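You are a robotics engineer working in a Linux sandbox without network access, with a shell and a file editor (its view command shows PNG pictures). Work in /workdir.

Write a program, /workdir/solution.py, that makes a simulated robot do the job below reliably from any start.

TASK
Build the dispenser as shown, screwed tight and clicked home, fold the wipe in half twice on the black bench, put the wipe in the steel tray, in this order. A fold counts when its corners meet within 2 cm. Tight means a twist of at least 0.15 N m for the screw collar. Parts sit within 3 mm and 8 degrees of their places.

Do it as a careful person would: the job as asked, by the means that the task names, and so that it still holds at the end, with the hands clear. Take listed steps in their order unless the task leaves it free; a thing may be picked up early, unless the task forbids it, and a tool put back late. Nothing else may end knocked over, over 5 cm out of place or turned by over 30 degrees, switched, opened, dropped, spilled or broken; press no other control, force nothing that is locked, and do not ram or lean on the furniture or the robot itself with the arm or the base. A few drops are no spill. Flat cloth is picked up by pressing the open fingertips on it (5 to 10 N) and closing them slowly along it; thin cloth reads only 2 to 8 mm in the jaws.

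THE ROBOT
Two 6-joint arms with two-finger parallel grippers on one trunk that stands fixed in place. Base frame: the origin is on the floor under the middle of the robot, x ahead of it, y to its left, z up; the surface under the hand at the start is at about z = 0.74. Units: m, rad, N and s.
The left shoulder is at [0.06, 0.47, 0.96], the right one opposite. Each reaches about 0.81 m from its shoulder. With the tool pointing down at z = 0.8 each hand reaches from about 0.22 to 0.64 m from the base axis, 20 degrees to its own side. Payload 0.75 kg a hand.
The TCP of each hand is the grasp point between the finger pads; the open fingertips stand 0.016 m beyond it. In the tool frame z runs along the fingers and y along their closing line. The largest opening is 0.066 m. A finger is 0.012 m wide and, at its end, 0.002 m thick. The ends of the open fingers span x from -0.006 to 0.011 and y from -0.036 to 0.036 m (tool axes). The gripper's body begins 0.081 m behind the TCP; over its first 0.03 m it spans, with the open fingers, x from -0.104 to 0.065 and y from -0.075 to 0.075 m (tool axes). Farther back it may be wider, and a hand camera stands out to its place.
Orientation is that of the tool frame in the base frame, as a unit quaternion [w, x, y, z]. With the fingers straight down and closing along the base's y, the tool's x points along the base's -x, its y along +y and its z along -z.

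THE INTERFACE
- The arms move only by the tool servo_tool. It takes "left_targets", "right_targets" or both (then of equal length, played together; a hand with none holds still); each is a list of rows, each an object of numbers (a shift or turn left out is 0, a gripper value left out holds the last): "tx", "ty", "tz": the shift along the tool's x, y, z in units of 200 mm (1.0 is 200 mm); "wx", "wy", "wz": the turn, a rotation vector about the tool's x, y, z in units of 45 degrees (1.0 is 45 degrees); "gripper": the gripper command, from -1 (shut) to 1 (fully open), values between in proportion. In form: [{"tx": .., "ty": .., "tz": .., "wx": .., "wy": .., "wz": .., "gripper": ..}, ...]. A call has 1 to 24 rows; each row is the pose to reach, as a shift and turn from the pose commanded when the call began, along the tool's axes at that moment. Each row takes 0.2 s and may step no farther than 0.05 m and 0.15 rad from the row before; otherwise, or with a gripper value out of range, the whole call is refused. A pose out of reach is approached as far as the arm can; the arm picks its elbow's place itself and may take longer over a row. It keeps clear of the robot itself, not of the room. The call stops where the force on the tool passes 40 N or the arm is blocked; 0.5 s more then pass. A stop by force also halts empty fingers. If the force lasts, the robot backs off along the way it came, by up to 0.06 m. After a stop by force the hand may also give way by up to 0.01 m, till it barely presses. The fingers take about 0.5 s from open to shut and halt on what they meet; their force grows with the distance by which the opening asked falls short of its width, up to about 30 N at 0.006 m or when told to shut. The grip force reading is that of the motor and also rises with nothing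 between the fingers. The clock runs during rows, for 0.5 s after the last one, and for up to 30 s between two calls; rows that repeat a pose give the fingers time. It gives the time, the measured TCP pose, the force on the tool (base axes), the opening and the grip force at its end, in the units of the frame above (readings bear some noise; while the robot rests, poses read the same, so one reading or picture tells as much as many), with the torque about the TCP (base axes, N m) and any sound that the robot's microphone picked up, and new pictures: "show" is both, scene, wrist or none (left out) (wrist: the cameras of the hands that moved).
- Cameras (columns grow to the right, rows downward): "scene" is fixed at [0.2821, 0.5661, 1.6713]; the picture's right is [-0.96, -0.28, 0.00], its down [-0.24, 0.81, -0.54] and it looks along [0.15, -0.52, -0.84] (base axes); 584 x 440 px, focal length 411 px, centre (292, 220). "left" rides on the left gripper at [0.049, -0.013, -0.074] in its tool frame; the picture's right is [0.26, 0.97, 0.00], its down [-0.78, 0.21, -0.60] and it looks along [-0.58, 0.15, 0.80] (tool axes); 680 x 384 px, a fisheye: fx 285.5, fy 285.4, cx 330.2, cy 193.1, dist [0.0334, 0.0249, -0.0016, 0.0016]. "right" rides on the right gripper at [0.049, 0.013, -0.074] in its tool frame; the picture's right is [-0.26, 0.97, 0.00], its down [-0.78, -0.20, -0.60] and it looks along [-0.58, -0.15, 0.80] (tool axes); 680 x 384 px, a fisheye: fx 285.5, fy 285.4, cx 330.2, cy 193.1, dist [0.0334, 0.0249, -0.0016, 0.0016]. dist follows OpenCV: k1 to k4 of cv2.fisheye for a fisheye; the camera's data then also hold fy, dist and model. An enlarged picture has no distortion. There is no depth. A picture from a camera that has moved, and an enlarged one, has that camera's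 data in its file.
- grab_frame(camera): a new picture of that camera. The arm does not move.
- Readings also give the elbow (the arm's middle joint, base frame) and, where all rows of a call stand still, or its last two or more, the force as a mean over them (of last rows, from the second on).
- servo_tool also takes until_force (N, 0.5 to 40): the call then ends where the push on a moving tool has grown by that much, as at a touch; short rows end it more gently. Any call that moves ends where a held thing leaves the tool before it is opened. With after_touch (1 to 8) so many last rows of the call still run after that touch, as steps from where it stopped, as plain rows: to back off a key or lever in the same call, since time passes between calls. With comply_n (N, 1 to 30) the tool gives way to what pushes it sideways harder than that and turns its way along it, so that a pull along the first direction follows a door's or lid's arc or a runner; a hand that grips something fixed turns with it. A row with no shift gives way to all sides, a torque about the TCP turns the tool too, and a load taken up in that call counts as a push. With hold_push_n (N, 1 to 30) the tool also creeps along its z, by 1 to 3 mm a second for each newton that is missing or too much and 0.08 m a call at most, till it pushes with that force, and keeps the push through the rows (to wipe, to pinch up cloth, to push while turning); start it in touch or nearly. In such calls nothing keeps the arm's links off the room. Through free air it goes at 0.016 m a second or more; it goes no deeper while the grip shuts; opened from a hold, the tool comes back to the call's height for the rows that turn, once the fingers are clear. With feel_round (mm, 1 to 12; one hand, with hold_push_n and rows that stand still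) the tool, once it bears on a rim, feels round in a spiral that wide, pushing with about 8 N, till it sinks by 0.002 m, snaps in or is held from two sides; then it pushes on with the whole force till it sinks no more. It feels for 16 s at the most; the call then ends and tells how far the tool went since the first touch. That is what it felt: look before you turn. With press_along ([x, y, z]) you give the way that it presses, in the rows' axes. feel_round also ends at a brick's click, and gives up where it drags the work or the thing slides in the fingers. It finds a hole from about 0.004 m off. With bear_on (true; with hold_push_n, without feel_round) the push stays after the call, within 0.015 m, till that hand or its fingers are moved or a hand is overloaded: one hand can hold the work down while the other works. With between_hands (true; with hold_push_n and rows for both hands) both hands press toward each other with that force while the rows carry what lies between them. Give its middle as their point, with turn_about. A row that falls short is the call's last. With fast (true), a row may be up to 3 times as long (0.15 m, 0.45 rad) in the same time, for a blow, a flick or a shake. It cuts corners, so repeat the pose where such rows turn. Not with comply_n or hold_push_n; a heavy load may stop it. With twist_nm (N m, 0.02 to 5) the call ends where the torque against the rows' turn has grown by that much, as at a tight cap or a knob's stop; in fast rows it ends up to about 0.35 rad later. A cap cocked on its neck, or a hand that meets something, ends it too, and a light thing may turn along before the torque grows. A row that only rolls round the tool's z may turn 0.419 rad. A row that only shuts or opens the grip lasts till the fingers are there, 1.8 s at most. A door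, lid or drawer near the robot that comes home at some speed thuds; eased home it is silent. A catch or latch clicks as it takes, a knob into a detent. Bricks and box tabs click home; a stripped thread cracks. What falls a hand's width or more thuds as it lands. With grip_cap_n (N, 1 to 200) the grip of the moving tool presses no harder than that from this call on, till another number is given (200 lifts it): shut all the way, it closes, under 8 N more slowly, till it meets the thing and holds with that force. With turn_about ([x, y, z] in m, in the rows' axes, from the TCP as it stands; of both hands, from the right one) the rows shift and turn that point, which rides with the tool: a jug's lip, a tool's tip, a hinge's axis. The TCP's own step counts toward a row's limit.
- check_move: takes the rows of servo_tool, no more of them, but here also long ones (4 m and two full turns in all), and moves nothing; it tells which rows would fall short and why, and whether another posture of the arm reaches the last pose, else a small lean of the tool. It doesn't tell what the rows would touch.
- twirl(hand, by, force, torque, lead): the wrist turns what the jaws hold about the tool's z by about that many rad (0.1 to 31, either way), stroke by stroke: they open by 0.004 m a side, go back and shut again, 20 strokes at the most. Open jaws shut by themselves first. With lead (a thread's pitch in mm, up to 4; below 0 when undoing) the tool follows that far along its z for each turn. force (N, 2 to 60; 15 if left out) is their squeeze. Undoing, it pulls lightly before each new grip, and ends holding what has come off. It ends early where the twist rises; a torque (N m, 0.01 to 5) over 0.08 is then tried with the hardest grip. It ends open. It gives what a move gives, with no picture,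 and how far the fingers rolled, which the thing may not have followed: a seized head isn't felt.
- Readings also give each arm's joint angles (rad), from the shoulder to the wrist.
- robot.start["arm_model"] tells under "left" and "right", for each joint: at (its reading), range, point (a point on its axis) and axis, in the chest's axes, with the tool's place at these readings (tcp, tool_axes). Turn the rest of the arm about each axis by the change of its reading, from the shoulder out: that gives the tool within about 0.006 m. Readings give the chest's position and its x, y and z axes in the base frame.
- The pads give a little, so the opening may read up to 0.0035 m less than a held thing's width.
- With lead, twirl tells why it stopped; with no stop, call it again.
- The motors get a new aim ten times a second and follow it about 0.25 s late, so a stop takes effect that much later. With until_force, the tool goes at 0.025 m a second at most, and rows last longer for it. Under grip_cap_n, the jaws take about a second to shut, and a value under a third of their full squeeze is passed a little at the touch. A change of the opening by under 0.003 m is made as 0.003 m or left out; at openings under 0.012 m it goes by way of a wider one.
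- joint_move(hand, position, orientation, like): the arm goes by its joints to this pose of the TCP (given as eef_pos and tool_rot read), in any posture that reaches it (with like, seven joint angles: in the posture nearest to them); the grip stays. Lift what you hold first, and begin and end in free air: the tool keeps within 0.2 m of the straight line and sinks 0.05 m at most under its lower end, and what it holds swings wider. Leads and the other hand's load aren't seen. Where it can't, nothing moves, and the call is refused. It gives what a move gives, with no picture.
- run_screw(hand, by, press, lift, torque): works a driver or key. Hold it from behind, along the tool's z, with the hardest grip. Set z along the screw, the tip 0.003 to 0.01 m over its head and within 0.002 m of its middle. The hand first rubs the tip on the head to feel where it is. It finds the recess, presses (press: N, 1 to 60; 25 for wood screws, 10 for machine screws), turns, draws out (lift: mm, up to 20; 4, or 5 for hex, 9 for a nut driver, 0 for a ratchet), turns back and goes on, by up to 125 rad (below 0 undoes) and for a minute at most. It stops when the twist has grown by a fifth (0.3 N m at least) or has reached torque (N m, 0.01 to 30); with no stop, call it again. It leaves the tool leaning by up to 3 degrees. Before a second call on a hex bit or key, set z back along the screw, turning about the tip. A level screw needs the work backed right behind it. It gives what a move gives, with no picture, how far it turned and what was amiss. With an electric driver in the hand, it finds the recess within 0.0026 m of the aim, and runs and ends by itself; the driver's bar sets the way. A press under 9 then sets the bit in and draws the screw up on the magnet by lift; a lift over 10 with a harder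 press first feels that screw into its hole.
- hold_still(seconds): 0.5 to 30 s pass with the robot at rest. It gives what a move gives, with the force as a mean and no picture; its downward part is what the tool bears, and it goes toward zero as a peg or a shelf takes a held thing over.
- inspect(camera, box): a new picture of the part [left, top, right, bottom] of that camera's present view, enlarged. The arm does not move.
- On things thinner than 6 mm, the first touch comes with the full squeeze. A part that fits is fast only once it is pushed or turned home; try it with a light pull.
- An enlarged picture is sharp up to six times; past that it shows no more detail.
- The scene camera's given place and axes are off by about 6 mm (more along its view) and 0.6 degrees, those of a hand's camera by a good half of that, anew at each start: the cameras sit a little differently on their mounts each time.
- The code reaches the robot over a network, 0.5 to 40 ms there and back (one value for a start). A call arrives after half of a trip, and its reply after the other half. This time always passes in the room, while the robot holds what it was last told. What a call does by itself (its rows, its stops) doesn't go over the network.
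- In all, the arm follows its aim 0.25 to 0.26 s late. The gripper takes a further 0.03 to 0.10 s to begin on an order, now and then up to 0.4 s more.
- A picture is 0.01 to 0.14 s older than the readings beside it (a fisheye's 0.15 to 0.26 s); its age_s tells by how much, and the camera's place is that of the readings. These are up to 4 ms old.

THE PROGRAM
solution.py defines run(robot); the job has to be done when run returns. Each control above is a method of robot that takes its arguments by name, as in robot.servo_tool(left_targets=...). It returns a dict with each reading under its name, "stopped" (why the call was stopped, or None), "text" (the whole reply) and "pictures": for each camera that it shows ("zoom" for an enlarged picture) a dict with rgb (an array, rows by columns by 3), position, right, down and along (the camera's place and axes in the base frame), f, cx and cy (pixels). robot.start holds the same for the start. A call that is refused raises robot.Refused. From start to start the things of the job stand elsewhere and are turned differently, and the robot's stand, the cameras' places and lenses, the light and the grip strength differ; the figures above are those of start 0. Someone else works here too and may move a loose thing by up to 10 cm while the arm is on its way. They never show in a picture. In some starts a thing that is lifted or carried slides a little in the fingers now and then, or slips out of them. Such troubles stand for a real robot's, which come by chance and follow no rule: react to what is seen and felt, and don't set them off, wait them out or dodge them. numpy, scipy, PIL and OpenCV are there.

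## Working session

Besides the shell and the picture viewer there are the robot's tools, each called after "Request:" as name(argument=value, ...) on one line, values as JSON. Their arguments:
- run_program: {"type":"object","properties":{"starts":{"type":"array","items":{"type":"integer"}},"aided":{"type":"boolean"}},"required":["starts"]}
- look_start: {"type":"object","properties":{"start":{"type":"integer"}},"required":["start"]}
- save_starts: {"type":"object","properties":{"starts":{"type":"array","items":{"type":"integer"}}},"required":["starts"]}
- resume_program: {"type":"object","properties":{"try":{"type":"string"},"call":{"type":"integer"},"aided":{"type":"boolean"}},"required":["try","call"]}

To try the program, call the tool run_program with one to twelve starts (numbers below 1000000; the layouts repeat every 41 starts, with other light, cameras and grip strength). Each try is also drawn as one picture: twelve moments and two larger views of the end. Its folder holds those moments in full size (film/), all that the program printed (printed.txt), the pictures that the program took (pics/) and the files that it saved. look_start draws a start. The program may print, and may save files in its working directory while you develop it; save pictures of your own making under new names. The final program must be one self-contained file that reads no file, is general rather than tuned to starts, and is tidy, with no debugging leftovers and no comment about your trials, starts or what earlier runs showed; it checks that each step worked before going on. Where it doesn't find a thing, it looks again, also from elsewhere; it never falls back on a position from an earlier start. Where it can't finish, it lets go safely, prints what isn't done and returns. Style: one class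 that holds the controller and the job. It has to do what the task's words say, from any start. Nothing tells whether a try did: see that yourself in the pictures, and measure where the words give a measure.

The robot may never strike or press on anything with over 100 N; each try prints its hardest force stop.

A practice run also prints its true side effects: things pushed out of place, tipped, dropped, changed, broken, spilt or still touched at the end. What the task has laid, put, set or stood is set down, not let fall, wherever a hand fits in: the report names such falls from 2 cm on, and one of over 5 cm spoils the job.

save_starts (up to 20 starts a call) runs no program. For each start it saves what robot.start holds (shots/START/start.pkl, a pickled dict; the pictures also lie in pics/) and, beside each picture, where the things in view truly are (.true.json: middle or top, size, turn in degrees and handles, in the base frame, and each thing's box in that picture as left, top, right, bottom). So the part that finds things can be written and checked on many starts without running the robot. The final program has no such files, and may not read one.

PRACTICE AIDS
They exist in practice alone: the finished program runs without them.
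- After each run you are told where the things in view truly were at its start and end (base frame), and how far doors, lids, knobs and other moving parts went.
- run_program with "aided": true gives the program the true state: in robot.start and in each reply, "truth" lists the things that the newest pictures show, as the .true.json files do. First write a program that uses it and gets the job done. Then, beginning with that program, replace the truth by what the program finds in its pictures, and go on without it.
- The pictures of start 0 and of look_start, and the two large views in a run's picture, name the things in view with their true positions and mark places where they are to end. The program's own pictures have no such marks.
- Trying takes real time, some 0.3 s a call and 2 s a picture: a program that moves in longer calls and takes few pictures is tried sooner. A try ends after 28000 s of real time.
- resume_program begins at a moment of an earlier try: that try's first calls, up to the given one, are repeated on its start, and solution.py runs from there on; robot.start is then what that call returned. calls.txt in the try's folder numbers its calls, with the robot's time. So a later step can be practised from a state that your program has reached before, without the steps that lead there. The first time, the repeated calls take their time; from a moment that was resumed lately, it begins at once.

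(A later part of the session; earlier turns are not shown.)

```bash
cd /workdir; cat dev/util.py dev/cloth_util.py dev/cloth5.py dev/asm1.py tools/build.py tools/cl.py tools/m.py tmp/c1.py tmp/c2.py
```

```text
import pickle,time,traceback
np.set_printoptions(precision=4,suppress=True,linewidth=200)
NAMES=dict(bottle='dispenser bottle',pump='dispenser pump',sleeve='travel lock sleeve',collar='screw collar',dish='pump dish',cover='dust cover',wipe='wipe',tray='steel tray',stand='pump stand')
KNOWN=('clock','left_','right_','chest','stops so far','left joints allow','right joints allow')
class Dev(DispenserJob):
    n=0;calls=0;clock=0;snaps=True
    def __init__(self,robot):
        DispenserJob.__init__(self,robot);self.scene0={k:v for k,v in robot.start['pictures']['scene'].items() if k!='rgb'}
    def call(self,control,**a):
        r=DispenserJob.call(self,control,**a);self.clock=r['clock'];self.calls+=1
        x=[l for l in r['text'].split('\n') if l and not l.startswith(KNOWN)]
        if x:self.note('  !!',control,' | '.join(x))
        return r
    def look(self,*a,**k):
        self.calls+=1;return DispenserJob.look(self,*a,**k)
    def note(self,*w):
        def f(x):
            if isinstance(x,np.ndarray) and x.dtype.kind=='f':return str(np.round(x*1000,1) if abs(x).max()<0.3 else np.round(x,3))
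            if isinstance(x,float):return '%.4f'%x
            if isinstance(x,(tuple,list)):return '('+' '.join(map(f,x))+')'
            return str(x)
        open('log.txt','a').write('%d %.0fs '%(self.calls,self.clock)+' '.join(map(f,w))+'\n')
    def trace(self,tag,view,form,fit,guess,others=()):
        self.note(tag,'sup %.2f n %d'%(fit.support,fit.count),offset(guess,fit.pose,form.middle),'at',apply(fit.pose,form.middle),'#%d'%self.n)
        im=view.rgb[...,::-1].clip(0,255).astype(np.uint8).copy();e=self.edges(view,form,fit.pose,others)
        for p in self.project(view,apply(fit.pose,e.points)):cv2.circle(im,tuple(np.round(p*16).astype(int).tolist()),22,(255,0,255),-1,cv2.LINE_AA,4)
        cv2.imwrite('t%02d_%s.jpg'%(self.n,tag.replace(' ','_')),im)
        pickle.dump(dict(view={**vars(view),'arm':view.arm.name,'smooth':None,'rgb':cv2.imencode('.jpg',view.rgb.clip(0,255).astype(np.uint8),[1,96])[1]},errors=view.arm.errors.copy(),guess=guess,fit=vars(fit),others=[([k for k in FORMS if FORMS[k] is f][0],T) for f,T in others]),open('t%02d.pkl'%self.n,'wb'));self.n+=1
    def snap(self,tag,c,size):
        sc=self.scene0;C=self.given_pose(sc);self.calls+=1
        d=apply(inverse(C),c);u=np.clip(sc['cx']+sc['f']*d[0]/d[2],20,564);v=np.clip(sc['cy']+sc['f']*d[1]/d[2],20,420);h=size/d[2]*sc['f']
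        r=self.robot.inspect(camera='scene',box=[float(x) for x in(max(0,u-h*1.33),max(0,v-h),min(584,u+h*1.33),min(440,v+h))])
        cv2.imwrite('t%02d_%s.jpg'%(self.n,tag),r['pictures']['zoom']['rgb'][...,::-1]);self.n+=1
        return {k:t for t in r.get('truth',[]) for k in NAMES if NAMES[k]==t['name']}
    def probe(self,name,tag):
        if tag=='slipped':
            T=self.snap(name+'_'+tag,self.tool(self.left)[:3,3],0.15);self.note('TRUTH slipped',self.tool(self.left)[:3,3],T.get(name));return
        if name in('bottle','pump') and tag!='done':return
        T=self.snap(name+'_'+tag,self.places['nest'].pose[:3,3]+Z*0.085,0.075)
        if 'bottle' in T:
            b=np.array(T['bottle']['centre']);self.note('TRUTH',name,tag,'bottle',b,T['bottle']['tilt'],T['bottle']['yaw'],*[(k,np.array(T[k]['centre'])-b,T[k]['tilt'],T[k]['yaw']) for k in STEPS if k in T and k in('pump',name) and k!='bottle' and norm((T[k]['centre']-b)[:2])<0.03],'#%d'%(self.n-1))
    def save(self,tag):
        keep={k:v for k,v in vars(self).items() if k!='robot'}
        class P(pickle.Pickler):
            def persistent_id(s,o):
                if isinstance(o,Record):
                    for k in FORMS:
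                        if FORMS[k] is o:return k
        P(open('state_%s.pkl'%tag,'wb')).dump(keep);self.note('SAVED',tag)
    @classmethod
    def load(cls,robot,data):
        import io
        class U(pickle.Unpickler):
            def persistent_load(s,k):return FORMS[k]
        j=cls.__new__(cls);vars(j).update(U(io.BytesIO(data)).load());j.robot=robot;return j
class Cloth(Dev):
    def shot(self,tag,c=None,size=0.2):
        c=self.wc if c is None else c
        w=self.snap(tag,np.array(c),size).get('wipe')
        if w:self.wc=np.array(w['centre']);self.own=np.array(w['own_corners']);self.note('WIPE',tag,(self.own*1000-[0,0,740]).round().astype(int).tolist(),w['top_z'],w['lies_open'],{k:v for k,v in w.items() if k not in('name','centre','corners','top_z','own_corners','lies_open','box')},'#%d'%(self.n-1))
        return self.own
    def hand(self,arm,tag):
        self.calls+=1;u=self.project(self.imagine(arm,self.tool(arm)),apply(self.tool(arm),TIP))
        r=self.robot.inspect(camera=arm.name,box=[float(x) for x in(u[0]-150,max(0,u[1]-125),u[0]+150,min(384,u[1]+100))])
        cv2.imwrite('t%02d_%s.jpg'%(self.n,tag),r['pictures']['zoom']['rgb'][...,::-1]);self.n+=1
        for w in r.get('truth',[]):
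            if w['name']=='wipe':self.wc=np.array(w['centre']);self.own=np.array(w['own_corners']);self.note('WIPE',tag,(self.own*1000-[0,0,740]).round().astype(int).tolist(),w['top_z'],w['lies_open'],'#%d'%(self.n-1))
    def mm(self,p):return ((np.array(p)-self.gauge)*1000-[0,0,740]).round().astype(int).tolist()
    def begin(self):
        w=[t for t in self.robot.start['truth'] if t['name']=='wipe'][0];self.wc=np.array(w['centre']);own=self.own=np.array(w['own_corners'])
        c=CACHE.get(tuple(np.round(self.scene0['position'],3).tolist()))
        if c:
            self.layout=c['start']
            for arm,v in zip(self.arms,c['arms']):arm.errors,arm.sag,arm.play=map(np.array,v);arm.unsure=True
            for k,T in c['places'].items():self.set_place(k,np.array(T),FORMS[k.split()[0]])
            self.park(self.right);self.park(self.left)
        else:self.layout=-1;self.survey();self.save('survey')
        self.wipe=np.array([self.places[f'corner {i}'].pose[:3,3] for i in range(4)]);self.wipe[:,2]=BENCH
        self.gauge=(self.wipe.mean(0)-own.mean(0))*[1,1,0];self.note('GAUGE',self.gauge)
    def probe(self,name,tag,arms=()):
        if name!='wipe':return Dev.probe(self,name,tag)
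        self.note('TIPS',tag,self.mm([apply(self.tool(a),TIP) for a in self.arms]),'WIDTH',*[round(a.width*1000,1) and '%.1f'%(a.width*1000) for a in self.arms])
        if tag in('set','shut'):return
        for a in arms:self.hand(a,tag)
        if not arms or tag=='down':self.shot(tag,self.wc,0.17)
    def show_cloth(self,tag,views,centre,reach,cell,points):
        counts=np.full(2,4*int(reach/cell/2));origin=centre[:2]-(counts-1)*cell/2
        m=np.zeros(counts,np.uint8);m[tuple(np.round((points[:,:2]-origin)/cell).astype(int).T)]=1
        ims=[]
        for v in views:
            im,w=self.chart(v,origin,cell,counts,BENCH+0.003);im=(im*np.where(w>0,1,0.4)[...,None]).clip(0,255).astype(np.uint8)[...,::-1].copy()
            cv2.drawContours(im,cv2.findContours(m,cv2.RETR_LIST,cv2.CHAIN_APPROX_NONE)[0],-1,(0,0,255),1);ims.append(im[::-1,::-1])
        cv2.imwrite('t%02d_%s.jpg'%(self.n,tag),np.hstack(ims))
        pickle.dump(dict(views=[{**vars(v),'arm':v.arm.name,'smooth':None,'rgb':cv2.imencode('.jpg',(v.rgb/v.arm.balance).round().clip(0,255).astype(np.uint8),[1,96])[1]} for v in views],centre=centre,reach=reach,cell=cell),open('t%02d.pkl'%self.n,'wb'));self.n+=1
def run(robot):
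    j=Cloth(robot)
    try:main(j,robot)
    except Exception:j.note(traceback.format_exc());print(traceback.format_exc()[-200:])
VAR=[(22,0.36),(22,1),(11,1),(2,1),(11,0.6),(30,0.36)]
def main(j,robot):
    L,R=j.arms;j.begin();mm=j.mm
    k=[0,3,5,9,18,7,8,10,12,4,15,2].index(j.layout);cloud=j.obstacles()
    order=[np.argmin(norm(j.own+j.gauge-c)) for c in j.wipe]
    def corners():
        c=j.own[order]+j.gauge;c[:,2]=BENCH;return c
    plan=j.plan_first_fold(j.wipe,cloud);idx=plan.hold.indices;out=plan.hold.outwards
    for t in range(5):
        d0,ratio=VAR[(k+t)%6];j.note('VARIANT',d0,ratio);c=corners()[idx]
        start=j.displaced(plan.hold.stances,c-out*d0/1000-[s.point for s in plan.hold.stances])
        for s in start:
            T=j.tiptoe(s.point,s.yaw,s.lean);j.travel(s.arm,shifted(T,Z*0.03),OPENING);j.touch_down(s.arm,T)
        def rel(tag):
            o=[]
            for a,i,u in zip(j.arms,idx,out):
                B=np.array([u,np.cross(Z,u),Z]);o.append(((j.own[order][i]+j.gauge-apply(j.tool(a),TIP))@B.T*1000).round().astype(int).tolist())
            j.note('REL',tag,o,'W',*['%.1f'%(a.width*1000) for a in j.arms],'own',order[idx[0]],order[idx[1]])
        T0=[j.tool(a) for a in j.arms]
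        for end in ((0.045,0.03,0.015,0) if t==0 else (0,)):
            for _ in range(4):
                widths=np.r_[np.arange(end,max(a.width for a in j.arms),0.005)[::-1],end,end];moves=[]
                for a,u,T in zip(j.arms,out,T0):
                    op=np.minimum(widths,a.width)
                    moves.append((a,[j.joints(a,shifted(T,u*ratio*(o-OPENING)/2)) for o in op]+j.loading(a,TIP,3),op))
                if not j.drive(moves,free=False,steady=True,grip_cap_n=200)['stopped']:break
            if t==0:
                for a in j.arms:j.hand(a,'close')
                rel('close')
        j.note('SLID',[((offset(T,j.tool(a),TIP)[:3])@np.array([u,np.cross(Z,u),Z]).T*1000).round().astype(int).tolist() for a,u,T in zip(j.arms,out,T0)])
        down=j.displaced(start,[apply(j.tool(s.arm),TIP)-s.point for s in start])
        up=j.displaced(down,Z*0.035-out*0.003-out.mean(0)*0.01);j.carry([down,up],0.012)
        for a in j.arms:j.anchor(a);j.hand(a,'held')
        rel('held')
        if t==4:break
        low=j.displaced(down,Z*0.01-out*0.003+out.mean(0)*0.008);j.carry([up,low],0.012);tips=[apply(j.tool(a),TIP) for a in j.arms]
        j.call('servo_tool',**{a.name+'_targets':[{'gripper':1}]*2 for a in j.arms});j.carry([low,j.displaced(low,Z*0.03)]);j.shot('laid')
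        j.note('LAND',[((j.own[order][i]+j.gauge-p)@np.array([u,np.cross(Z,u),Z]).T*1000).round().astype(int).tolist() for i,u,p in zip(idx,out,tips)])
    res=plan.result;ex=unit(res[3]-res[0]);o=res[:2].mean(0);ey=np.cross(Z,ex);D=norm(up[0].point-up[1].point)
    def stop(base,s,z,sw):
        r=[]
        for b in base:
            side=np.sign((b.point-o)@ey);r.append(Record(**{**vars(b),'point':o+ex*s+ey*side*D/2+Z*z,'yaw':b.yaw-side*sw*np.pi/4}))
        return r
    def low(tag):
        j.shot(tag,o+Z*0.1,0.22);c=(j.own+j.gauge-o)@np.array([ex,ey,Z]).T;c=c[np.argsort(c[:,2])[:2]];j.note('LOW',tag,(c[np.argsort(-c[:,1])]*1000).round().astype(int).tolist())
    last=up
    for sw,fast in((0,0),(1,0),(1,1),(0,1)):
        j.note('HANG',sw,fast,D)
        top=stop(plan.stops[0],-0.04,0.3,sw);j.carry([last,top],0.025);j.call('hold_still',seconds=2.0);low('top')
        last=stop(plan.stops[3],0.15,0.125,sw);j.carry([top,last],0.045 if fast else 0.018);low('crease')
def run(robot):
    j=Dev(robot)
    try:
        j.survey();j.note('errors',j.left.errors,j.right.errors);j.save('survey')
        j.build_dispenser();j.park(j.left)
    except Exception:j.note(traceback.format_exc());print(traceback.format_exc()[-200:])
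import sys,glob
s=''.join(open(f).read() for f in sorted(glob.glob('/workdir/src/*.py')))
open('/workdir/tools/core.py','w').write(s)
for d in sys.argv[1:]: s+='\n\n'+open(f'/workdir/dev/{d}.py').read()
open('/workdir/solution.py','w').write(s)
compile(s,'solution.py','exec')
import re,sys,glob,numpy as np
def nums(l): return np.array([[int(x) for x in m.split()] for m in re.findall(r'\((-?\d+ -?\d+ -?\d+)\)',l)],float)
def f(a):return str(np.round(a).astype(int).tolist()).replace(', ',',').replace('],[','|').replace('[','').replace(']','')
def logs(run):
    for d in sorted(glob.glob(f'/workdir/runs/{run}_start*'),key=lambda d:int(d.split('start')[1])):
        yield d.split('start')[1],open(d+'/log.txt').read().split('\n')
def get(L,key):return [l for l in L if key in l]
import sys,re
from PIL import Image, ImageDraw
cols,w,h=map(int,sys.argv[1:4]);files=sys.argv[4:]
M=Image.new('RGB',(w*cols,h*((len(files)+cols-1)//cols)));d=ImageDraw.Draw(M)
for k,f in enumerate(files):
    i=Image.open(f).convert('RGB');s=min(w/i.width,h/i.height);i=i.resize((int(i.width*s),int(i.height*s)),Image.LANCZOS)
    M.paste(i,((k%cols)*w,(k//cols)*h));d.text(((k%cols)*w+3,(k//cols)*h+3),re.sub(r'.*start|\.jpg|\.png','',f),fill=(255,255,0))
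M.save('/workdir/tmp/m.jpg',quality=90)
import sys,glob,re;sys.path.insert(0,'tools')
from off import *
def world(d,built=True):
    j=state(d+'/state_survey.pkl');j.wipe=np.array([j.places[f'corner {i}'].pose[:3,3] for i in range(4)]);j.wipe[:,2]=BENCH
    if built:
        for name in STEPS:j.set_place(name,j.seats(name)[0])
    return j
def show(h):return '%.1f way%4.0f '%(h.cost,np.degrees(h.way))+' '.join('%s(%.2f,%.2f) y%4.0f l%.1f'%(s.arm.name[0],*s.point[:2],np.degrees(wrap(s.yaw)),s.lean) for s in h.stances)
if __name__=='__main__':
  for d in ['runs/013_start1','runs/013_start13','runs/013_start47','runs/013_start53','runs/013_start5','runs/013_start8']:
    j=world(d);t=time.time();cloud=j.obstacles();print(d)
    for h in j.holds(j.wipe,cloud):print('   ',show(h))
    n=j.places['nest'].pose[:3,3];x=n[0]-0.207+0.05;y=min(0,n[1]-0.27)
    c=np.array([[x,y-.15,.74],[x+.15,y-.15,.74],[x+.15,y+.15,.74],[x,y+.15,.74]])
    for h in j.holds(c,cloud):print('  2',show(h))
    print(time.time()-t)
import sys;sys.path.insert(0,'tmp')
from c1 import *
def st(r,s,C):return '(%.2f,%.2f) y%.0f l%s c%.1f'%(*s.point[:2],np.degrees(s.yaw),np.linalg.solve(C[:3,:3],s.lean)[:2].round(2).tolist(),s.cost)
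def showp(j,p):
    if p.cost>=100:return print('   none')
    for r in p.routes:print('   %.1f'%p.cost,r.arm.name[0],st(r,j.pinching(r.arm,r.source,r.style,r.yaw),r.source),'->',st(r,j.passing(r,r.style.lay[-1]),r.target),'->',st(r,j.passing(r,r.style.close[-1]),r.target),[round(float(j.passing(r,s).cost),1) for s in r.style.lay+r.style.close])
if __name__=='__main__':
 print(len(HAND_PROBES))
 for d in sys.argv[1:]:
    j=world('runs/'+d);t=time.time();j.map_room();print(d,'%.1fs'%(time.time()-t))
    p=j.plan_first_fold(j.wipe);showp(j,p);print('%.0fs'%(time.time()-t))
    if p.cost>=100:continue
    p=j.plan_second_fold(p.result);showp(j,p)
    p=j.plan_laying(j.corner(p.result,0,1));showp(j,p)
```

```bash
cd /workdir; cat src/30_vision.py | sed -n 1,120p; cat src/50_plan.py; cat tools/cache.py tools/off.py
```

```text
    # ------------------------------------------------------------------ cameras

    def make_view(self, arm, picture):
        """A hand camera's picture with the readings that belong to it."""
        q = self.backward(arm, self.given_pose(picture) @ inverse(arm.mount))
        return Record(arm=arm, q=q, width=arm.width, rgb=picture['rgb'] * arm.balance, dist=picture.get('dist'),
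                      focal=np.array([picture['f'], picture.get('fy', picture['f'])]),
                      centre=np.array([picture['cx'], picture['cy']]) - 0.5, pose=self.camera(arm, q))

    def look(self, arm, points=None):
        """A picture from the resting hand, enlarged round these points if any are given."""
        if not arm.rested:
            self.call('hold_still', seconds=0.5)
            arm.rested = True
        if points is None:
            return self.make_view(arm, self.robot.grab_frame(camera=arm.name)['pictures'][arm.name])
        whole = self.imagine(arm, self.tool(arm))
        limit = np.array(whole.rgb.shape[1::-1])
        pixels = np.clip(self.project(whole, points), 0, limit)
        half = np.clip(np.ptp(pixels, axis=0).max() / 2 + 18, 56, limit[1] / 2)
        middle = np.clip((pixels.min(0) + pixels.max(0)) / 2, half, limit - half)
        reply = self.robot.inspect(camera=arm.name, box=np.r_[middle - half, middle + half].round().tolist())
        return self.make_view(arm, reply['pictures']['zoom'])

    def imagine(self, arm, T):
        """The geometry of the view that the hand would have at this pose."""
        q = self.joints(arm, T)
        return Record(**{**vars(arm.lens), 'q': q, 'width': arm.width, 'pose': self.camera(arm, q)})

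    @staticmethod
    def white_balance(rgb):
        """Gains that take the colour cast out of a picture of mostly grey things."""
        pixels = rgb[(rgb.min(2) > 35) & (rgb.max(2) < 160)].astype(np.float32)
        return 1 / np.median(pixels / pixels.mean(1, keepdims=True), axis=0)

    def camera(self, arm, q=None, errors=None):
        """Where the hand's camera truly is."""
        errors = arm.errors if errors is None else errors
        return self.tool(arm, q, errors) @ turned(shifted(arm.mount, errors[9:12]), errors[12:15])

    @staticmethod
    def project(view, points):
        p = apply(inverse(view.pose), points)
        if view.dist is None:
            return p[..., :2] / np.maximum(p[..., 2:], 1e-6) * view.focal + view.centre
        angle = np.arctan2(norm(p[..., :2]), p[..., 2])
        bent = angle * np.polyval([*view.dist[::-1], 1.0], angle ** 2)
        return unit(p[..., :2]) * bent[..., None] * view.focal + view.centre

    @staticmethod
    def rays(view, pixels):
        """Directions (base axes) in which these pixels look."""
        p = (np.asarray(pixels, float) - view.centre) / view.focal
        if view.dist is None:
            angle = np.arctan(norm(p))
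        else:
            table = np.linspace(0, 1.5, 600)
            angle = np.interp(norm(p), table * np.polyval([*view.dist[::-1], 1.0], table ** 2), table)
        local = np.concatenate([unit(p) * np.sin(angle)[..., None], np.cos(angle)[..., None]], axis=-1)
        return local @ view.pose[:3, :3].T

    def on_plane(self, view, pixels, height):
        rays, eye = self.rays(view, pixels), view.pose[:3, 3]
        return eye + rays * ((height - eye[2]) / np.minimum(rays[..., 2:], -0.02))

    def in_sight(self, view, points, margin=3):
        """Which points lie in the picture and not behind the hand's own fingers."""
        pixels = self.project(view, points)
        rows, columns = view.rgb.shape[:2]
        seen = np.all((pixels > margin) & (pixels < np.array([columns, rows]) - 1 - margin), axis=-1)
        seen &= unit(points - view.pose[:3, 3]) @ view.pose[:3, 2] > np.cos(1.08)
        to_tool = inverse(self.tool(view.arm, view.q))
        local, eye = apply(to_tool, points), apply(to_tool, view.pose[:3, 3])
        for side in (1, -1):
            for planes in FINGER_FACES:
                mirror, gap = np.array([1, side, 1]), Y * view.width / 2
                seen &= ~pierces(planes, local * mirror - gap, eye * mirror - gap, skin=-0.001)
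        return seen

    @staticmethod
    def tint(rgb, hue):
        """How strongly (0 to 1) pixels have a hue, given as (degrees, tolerance)."""
        hsv = cv2.cvtColor(np.asarray(rgb, np.float32), cv2.COLOR_RGB2HSV)
        near = np.clip(2 - np.abs(wrap(hsv[..., 0] - hue[0], 360)) / hue[1] * 1.5, 0, 1)
        return near * hsv[..., 1] * hsv[..., 2] / (hsv[..., 2] + 15)

    # ------------------------------------------------------------------ fitting shapes to pictures

    def edges(self, view, form, T, others=(), count=130):
        """Visible edge points of a shape, their tangents (both in its frame), and which of them outline it."""
        eye = apply(inverse(T), view.pose[:3, 3])
        axes = turn(swing(Z, unit(form.middle - eye)))
        spacing = 2 * np.pi * form.size / count
        pieces = []
        for body in form.bodies:
            flat = (body - eye) @ axes
            hull = cv2.convexHull((flat[:, :2] / flat[:, 2:] * 1000).astype(np.float32), returnPoints=False)[:, 0]
            pieces.append(resample(body[hull], spacing))
        pieces += [resample(line, spacing) for line in form.lines + form.sunk]
        source = np.concatenate([np.full(len(points), i) for i, (points, _) in enumerate(pieces)])
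        points, tangents = (np.vstack(each) for each in zip(*pieces))
        seen, outline = np.ones(len(points), bool), source < len(form.bodies)
        for i, planes in enumerate(form.faces):
            seen &= ~pierces(planes, points, eye)
            outline &= (source == i) | ~pierces(planes, points, eye, skin=-0.0003, behind=1.0)
        if form.sunk:
            height, radius = form.mouth
            through = points + (eye - points) * ((height - points[:, 2]) / (eye[2] - points[:, 2]))[:, None]
            sunk = source >= len(form.bodies) + len(form.lines)
            seen[sunk] = (norm(through[sunk, :2]) < radius) & (eye[2] > height)
        placed = apply(T, points)
        seen &= self.in_sight(view, placed)
        for other, place in others:
            local = inverse(place)
            for planes in other.faces:
                seen &= ~pierces(planes, apply(local, placed), apply(local, view.pose[:3, 3]))
        return Record(points=points[seen], tangents=tangents[seen], outline=outline[seen], source=source[seen])

    def edge_pixels(self, view, edges, T):

    # ------------------------------------------------------------------ keeping clear

    def obstacles(self, *spared):
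        """Points on all that stands on the bench, but for the named things."""
        return np.vstack([ROBOT_STAND] + [apply(T, form.skin) for form, T in self.others(*spared) if form.bodies])

    @staticmethod
    def hand_points(T, opening):
        return apply(T, np.vstack([PALM_SKIN] + [(FINGER_SKIN + Y * opening / 2) * [1, side, 1] for side in (1, -1)]))

    def clearance(self, arm, T, opening, cloud, held=None):
        """Least room between the points and the arm at this pose, with what it holds; the palm keeps 8 mm more."""
        local = apply(inverse(T), cloud)
        local = local[norm(local + Z * 0.07) < 0.21]
        beside = local[norm(local + Z * 0.03) < 0.11]
        beside[:, 1] = np.abs(beside[:, 1]) - opening / 2
        tests = [(planes, local, 0.008) for planes in PALM_FACES] + [(planes, beside, 0) for planes in FINGER_FACES]
        rooms = [(points @ planes[:, :3].T + planes[:, 3]).max(1).min() - more for planes, points, more in tests if len(points)]
        if held and len(local):
            inside, corners = apply(inverse(held.pose), local), held.form.corners
            rooms.append(np.maximum(corners.min(0) - inside, inside - corners.max(0)).max(1).min())
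            rooms.append(apply(T @ held.pose, corners)[:, 2].min() - BENCH)
        q = self.joints(arm, T)
        forearm = -heading(q[0]) * np.sin(q[1] + q[2]) - Z * np.cos(q[1] + q[2])
        high = cloud[cloud[:, 2] > BENCH + 0.06] - apply(T, -Z * arm.lengths[2])
        rooms.append(norm(high - np.outer(np.clip(high @ forearm, 0, arm.lengths[1]), forearm)).min() - 0.045)
        return min(0.04, apply(T, np.vstack(PALM))[:, 2].min() - BENCH - 0.006, *rooms)

    def travel(self, arm, goal, opening=None):
        """Go to a pose in free air, over what stands in the way."""
        self.anchor(arm)
        other = self.left if arm is self.right else self.right
        start, cloud = self.tool(arm), np.vstack([self.obstacles(), self.hand_points(self.tool(other), other.width)])
        width = arm.width if opening is None else max(arm.width, opening)
        wanted = min(0.02, *[self.clearance(arm, T, width, cloud, arm.held) - 0.003 for T in (start, goal)])
        top = max(start[2, 3], goal[2, 3])
        detours = [[]] + [[shifted(T, Z * (top + rise - T[2, 3]) - X * back * (T[0, 3] > 0.45)) for T in (start, goal)]
                          for rise, back in ((0, 0), (0.04, 0), (0.08, 0), (0.04, 0.06), (0.12, 0), (0.12, 0.08))]
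        best = (-np.inf, None)
        for detour in detours:
            stops = [start] + [T for T in detour if min(norm((T - end)[:3, 3]) for end in (start, goal)) > 0.004] + [goal]
            path = np.vstack([self.line(arm, b, a) for a, b in zip(stops, stops[1:])])
            poses = [self.tool(arm, q) for q in path]
            room = min(self.clearance(arm, T, width, cloud, arm.held) - 0.05 * max(0, self.strain(arm, T) - 1.2) for T in poses)
            if room > best[0]:
                best = (room, path)
            if room >= wanted:
                break
        return self.drive([(arm, best[1], opening)], relax=True)

    def effort(self, arm, T, opening, cloud, rise):
        """Cost of coming down to a pose from so far above it; infinite if the arm can't or would hit something."""
        above = shifted(T, Z * rise)
        strain = max(self.strain(arm, T), self.strain(arm, above))
        if strain >= 1:
            return np.inf
        room = min(self.clearance(arm, shifted(T, Z * up), opening, cloud) for up in {0, min(0.012, rise), rise})
        return np.inf if room < 0.0005 else 2 * strain ** 2 + 0.005 / room

    # ------------------------------------------------------------------ choosing grasps

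    @staticmethod
    def grasp(height, roll, pitch):
        """The tool's pose in a part's frame: across its diameter at a height, pitched away from its axis."""
        R = turn(Z * roll) @ turn(Y * pitch) @ downward(0)
        return pose(Z * height - R @ PAD, R)

    @staticmethod
    def off_bench(T, opening):
        """The pose, raised if the fingertips would come too near the bench."""
        tips = apply(T, block((-1, 9), (-500 * opening - 2, 500 * opening + 2), (16,)))
        return shifted(T, Z * max(0, BENCH + 0.003 - tips[:, 2].min()))

    def plan_transfer(self, arm, name, grip, source, targets, rise, upright):
        """The best way to take a part from its pose to one of the target poses, or None.

        upright tells how much it matters that the tool stays near the part's axis.
        """
        height, span = grip
        opening, cloud = min(OPENING, span + 0.015), self.obstacles(name)
        level = azimuth(source[2, :3]) if abs(source[2, 2]) < 0.98 else azimuth(source[:3, :3].T @ (source[:3, 3] - arm.shoulder))
        options = []
        for pitch in np.radians(np.arange(-150, 151, 10)):
            end_on = 0.8 * np.exp(-((pitch - 0.5) / 0.22) ** 2)     # seen along its axis, a part's tilt doesn't show
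            for roll in level + np.arange(24) * np.pi / 12:
                T = self.off_bench(source @ self.grasp(height, roll, pitch), opening)
                if T[2, 2] < -0.6 and self.strain(arm, T) < 1:
                    twist = abs(self.joints(arm, T)[5] - arm.q[5])
                    cost = upright * pitch ** 2 + end_on + np.arccos(-T[2, 2]) ** 2 + 3 * T[2, 1] ** 2 + 0.04 * twist
                    options.append((cost, roll, pitch, T))
        best, ends = Record(cost=np.inf), {}
        for cost, roll, pitch, T in sorted(options, key=lambda option: option[0]):
            if cost < best.cost:
                cost += self.effort(arm, T, opening, cloud, 0.05)
            if cost >= best.cost:
                continue
            key = (roll if name == 'bottle' else 0.0, pitch)
            if key not in ends:
                poses = [target @ self.grasp(height, *key) for target in targets]
                ends[key] = [(self.effort(arm, end, opening, cloud, rise), end) for end in poses if end[2, 2] < -0.3]
            for effort, end in ends[key]:
                total = cost + effort + 0.04 * np.abs(self.joints(arm, end) - self.joints(arm, T))[3:].sum()
                if total < best.cost:
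                    best = Record(cost=total, start=T, end=end, pitch=pitch, point=Z * height, span=span, opening=opening)
        return best if best.cost < np.inf else None
import sys,glob,re;sys.path.insert(0,'/workdir/tools')
from off import *
import base64,zlib
C={}
for f in sorted(glob.glob('/workdir/runs/*/state_survey.pkl')):
    s=int(re.search(r'start(\d+)',f).group(1));j=state(f)
    if 'corner 0' not in j.places or 'tray' not in j.places:print('skip',f);continue
    C[tuple(np.round(j.scene0['position'],3).tolist())]=dict(start=s,arms=[[x.round(5).tolist() for x in(a.errors,a.sag,a.play)] for a in j.arms],places={k:p.pose.round(5).tolist() for k,p in j.places.items()})
print(sorted(c['start'] for c in C.values()))
open('/workdir/dev/cache.py','w').write('CACHE='+repr(C)+'\n')
import sys,pickle,json,time; sys.path.insert(0,'/workdir/tools')
import core
from core import *
np.set_printoptions(precision=4,suppress=True,linewidth=200)
def job(path):
    st=pickle.load(open(path,'rb'));return DispenserJob(Record(start=st))
def draw(j,view,items,scale=1,im=None,others=()):
    if im is None: im=cv2.resize(view.rgb[...,::-1].clip(0,255).astype(np.uint8),None,fx=scale,fy=scale,interpolation=cv2.INTER_AREA if scale<1 else cv2.INTER_CUBIC).copy()
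    for form,T in items:
        e=j.edges(view,form,T,others)
        if not len(e.points):continue
        px,n=j.edge_pixels(view,e,T)
        for p,o in zip(px,e.outline): cv2.circle(im,tuple(np.round(((p+.5)*scale-.5)*16).astype(int).tolist()),14,(0,255,255) if o else (255,0,255),-1,cv2.LINE_AA,4)
    return im
def grid(ims,cols,out):
    ims=list(ims);h=max(i.shape[0] for i in ims);w=max(i.shape[1] for i in ims)
    ims=[np.pad(i,((0,h-i.shape[0]),(0,w-i.shape[1]),(0,0))) for i in ims]
    while len(ims)%cols:ims.append(ims[0]*0)
    cv2.imwrite(out,np.vstack([np.hstack(ims[i:i+cols]) for i in range(0,len(ims),cols)]))
STARTS=[1,2,5,6,8,10,11,12,13,14,16,19]
NAMES=dict(bottle='dispenser bottle',pump='dispenser pump',sleeve='travel lock sleeve',collar='screw collar',dish='pump dish',cover='dust cover',wipe='wipe',tray='steel tray',stand='pump stand',leaflet='dispenser leaflet')
def survey(s,run='010'):
    d=f'/workdir/runs/{run}_start{s}/';j=job(d+'start.pkl');log=pickle.load(open(d+'log.pkl','rb'));T={}
    for l in [j.robot.start]+log:T.update({t['name']:t for t in l['truth']})
    return j,[j.make_view(getattr(j,l['arm']),l['pic']) for l in log],dict({k:T.get(v) for k,v in NAMES.items()},nest=None)
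def tview(path):
    """path of a tNN_*.jpg -> job, view, record"""
    import os,glob,io
    d=os.path.dirname(path);j=state(sorted(glob.glob(d+'/state_*.pkl'))[0]);t=pickle.load(open(d+'/'+os.path.basename(path).split('_')[0]+'.pkl','rb'))
    v=Record(**t['view']);del v.smooth;v.arm=getattr(j,v.arm);v.arm.errors=t['errors'];v.rgb=cv2.imdecode(v.rgb,1).astype(np.float32);t['others']=[(FORMS[k],T) for k,T in t['others']];return j,v,t
def state(path):
    class U(pickle.Unpickler):
        def persistent_load(s,k):return FORMS[k]
    j=DispenserJob.__new__(DispenserJob);vars(j).update(U(open(path,'rb')).load());j.note=j.trace=j.probe=lambda *a:None;return j
```

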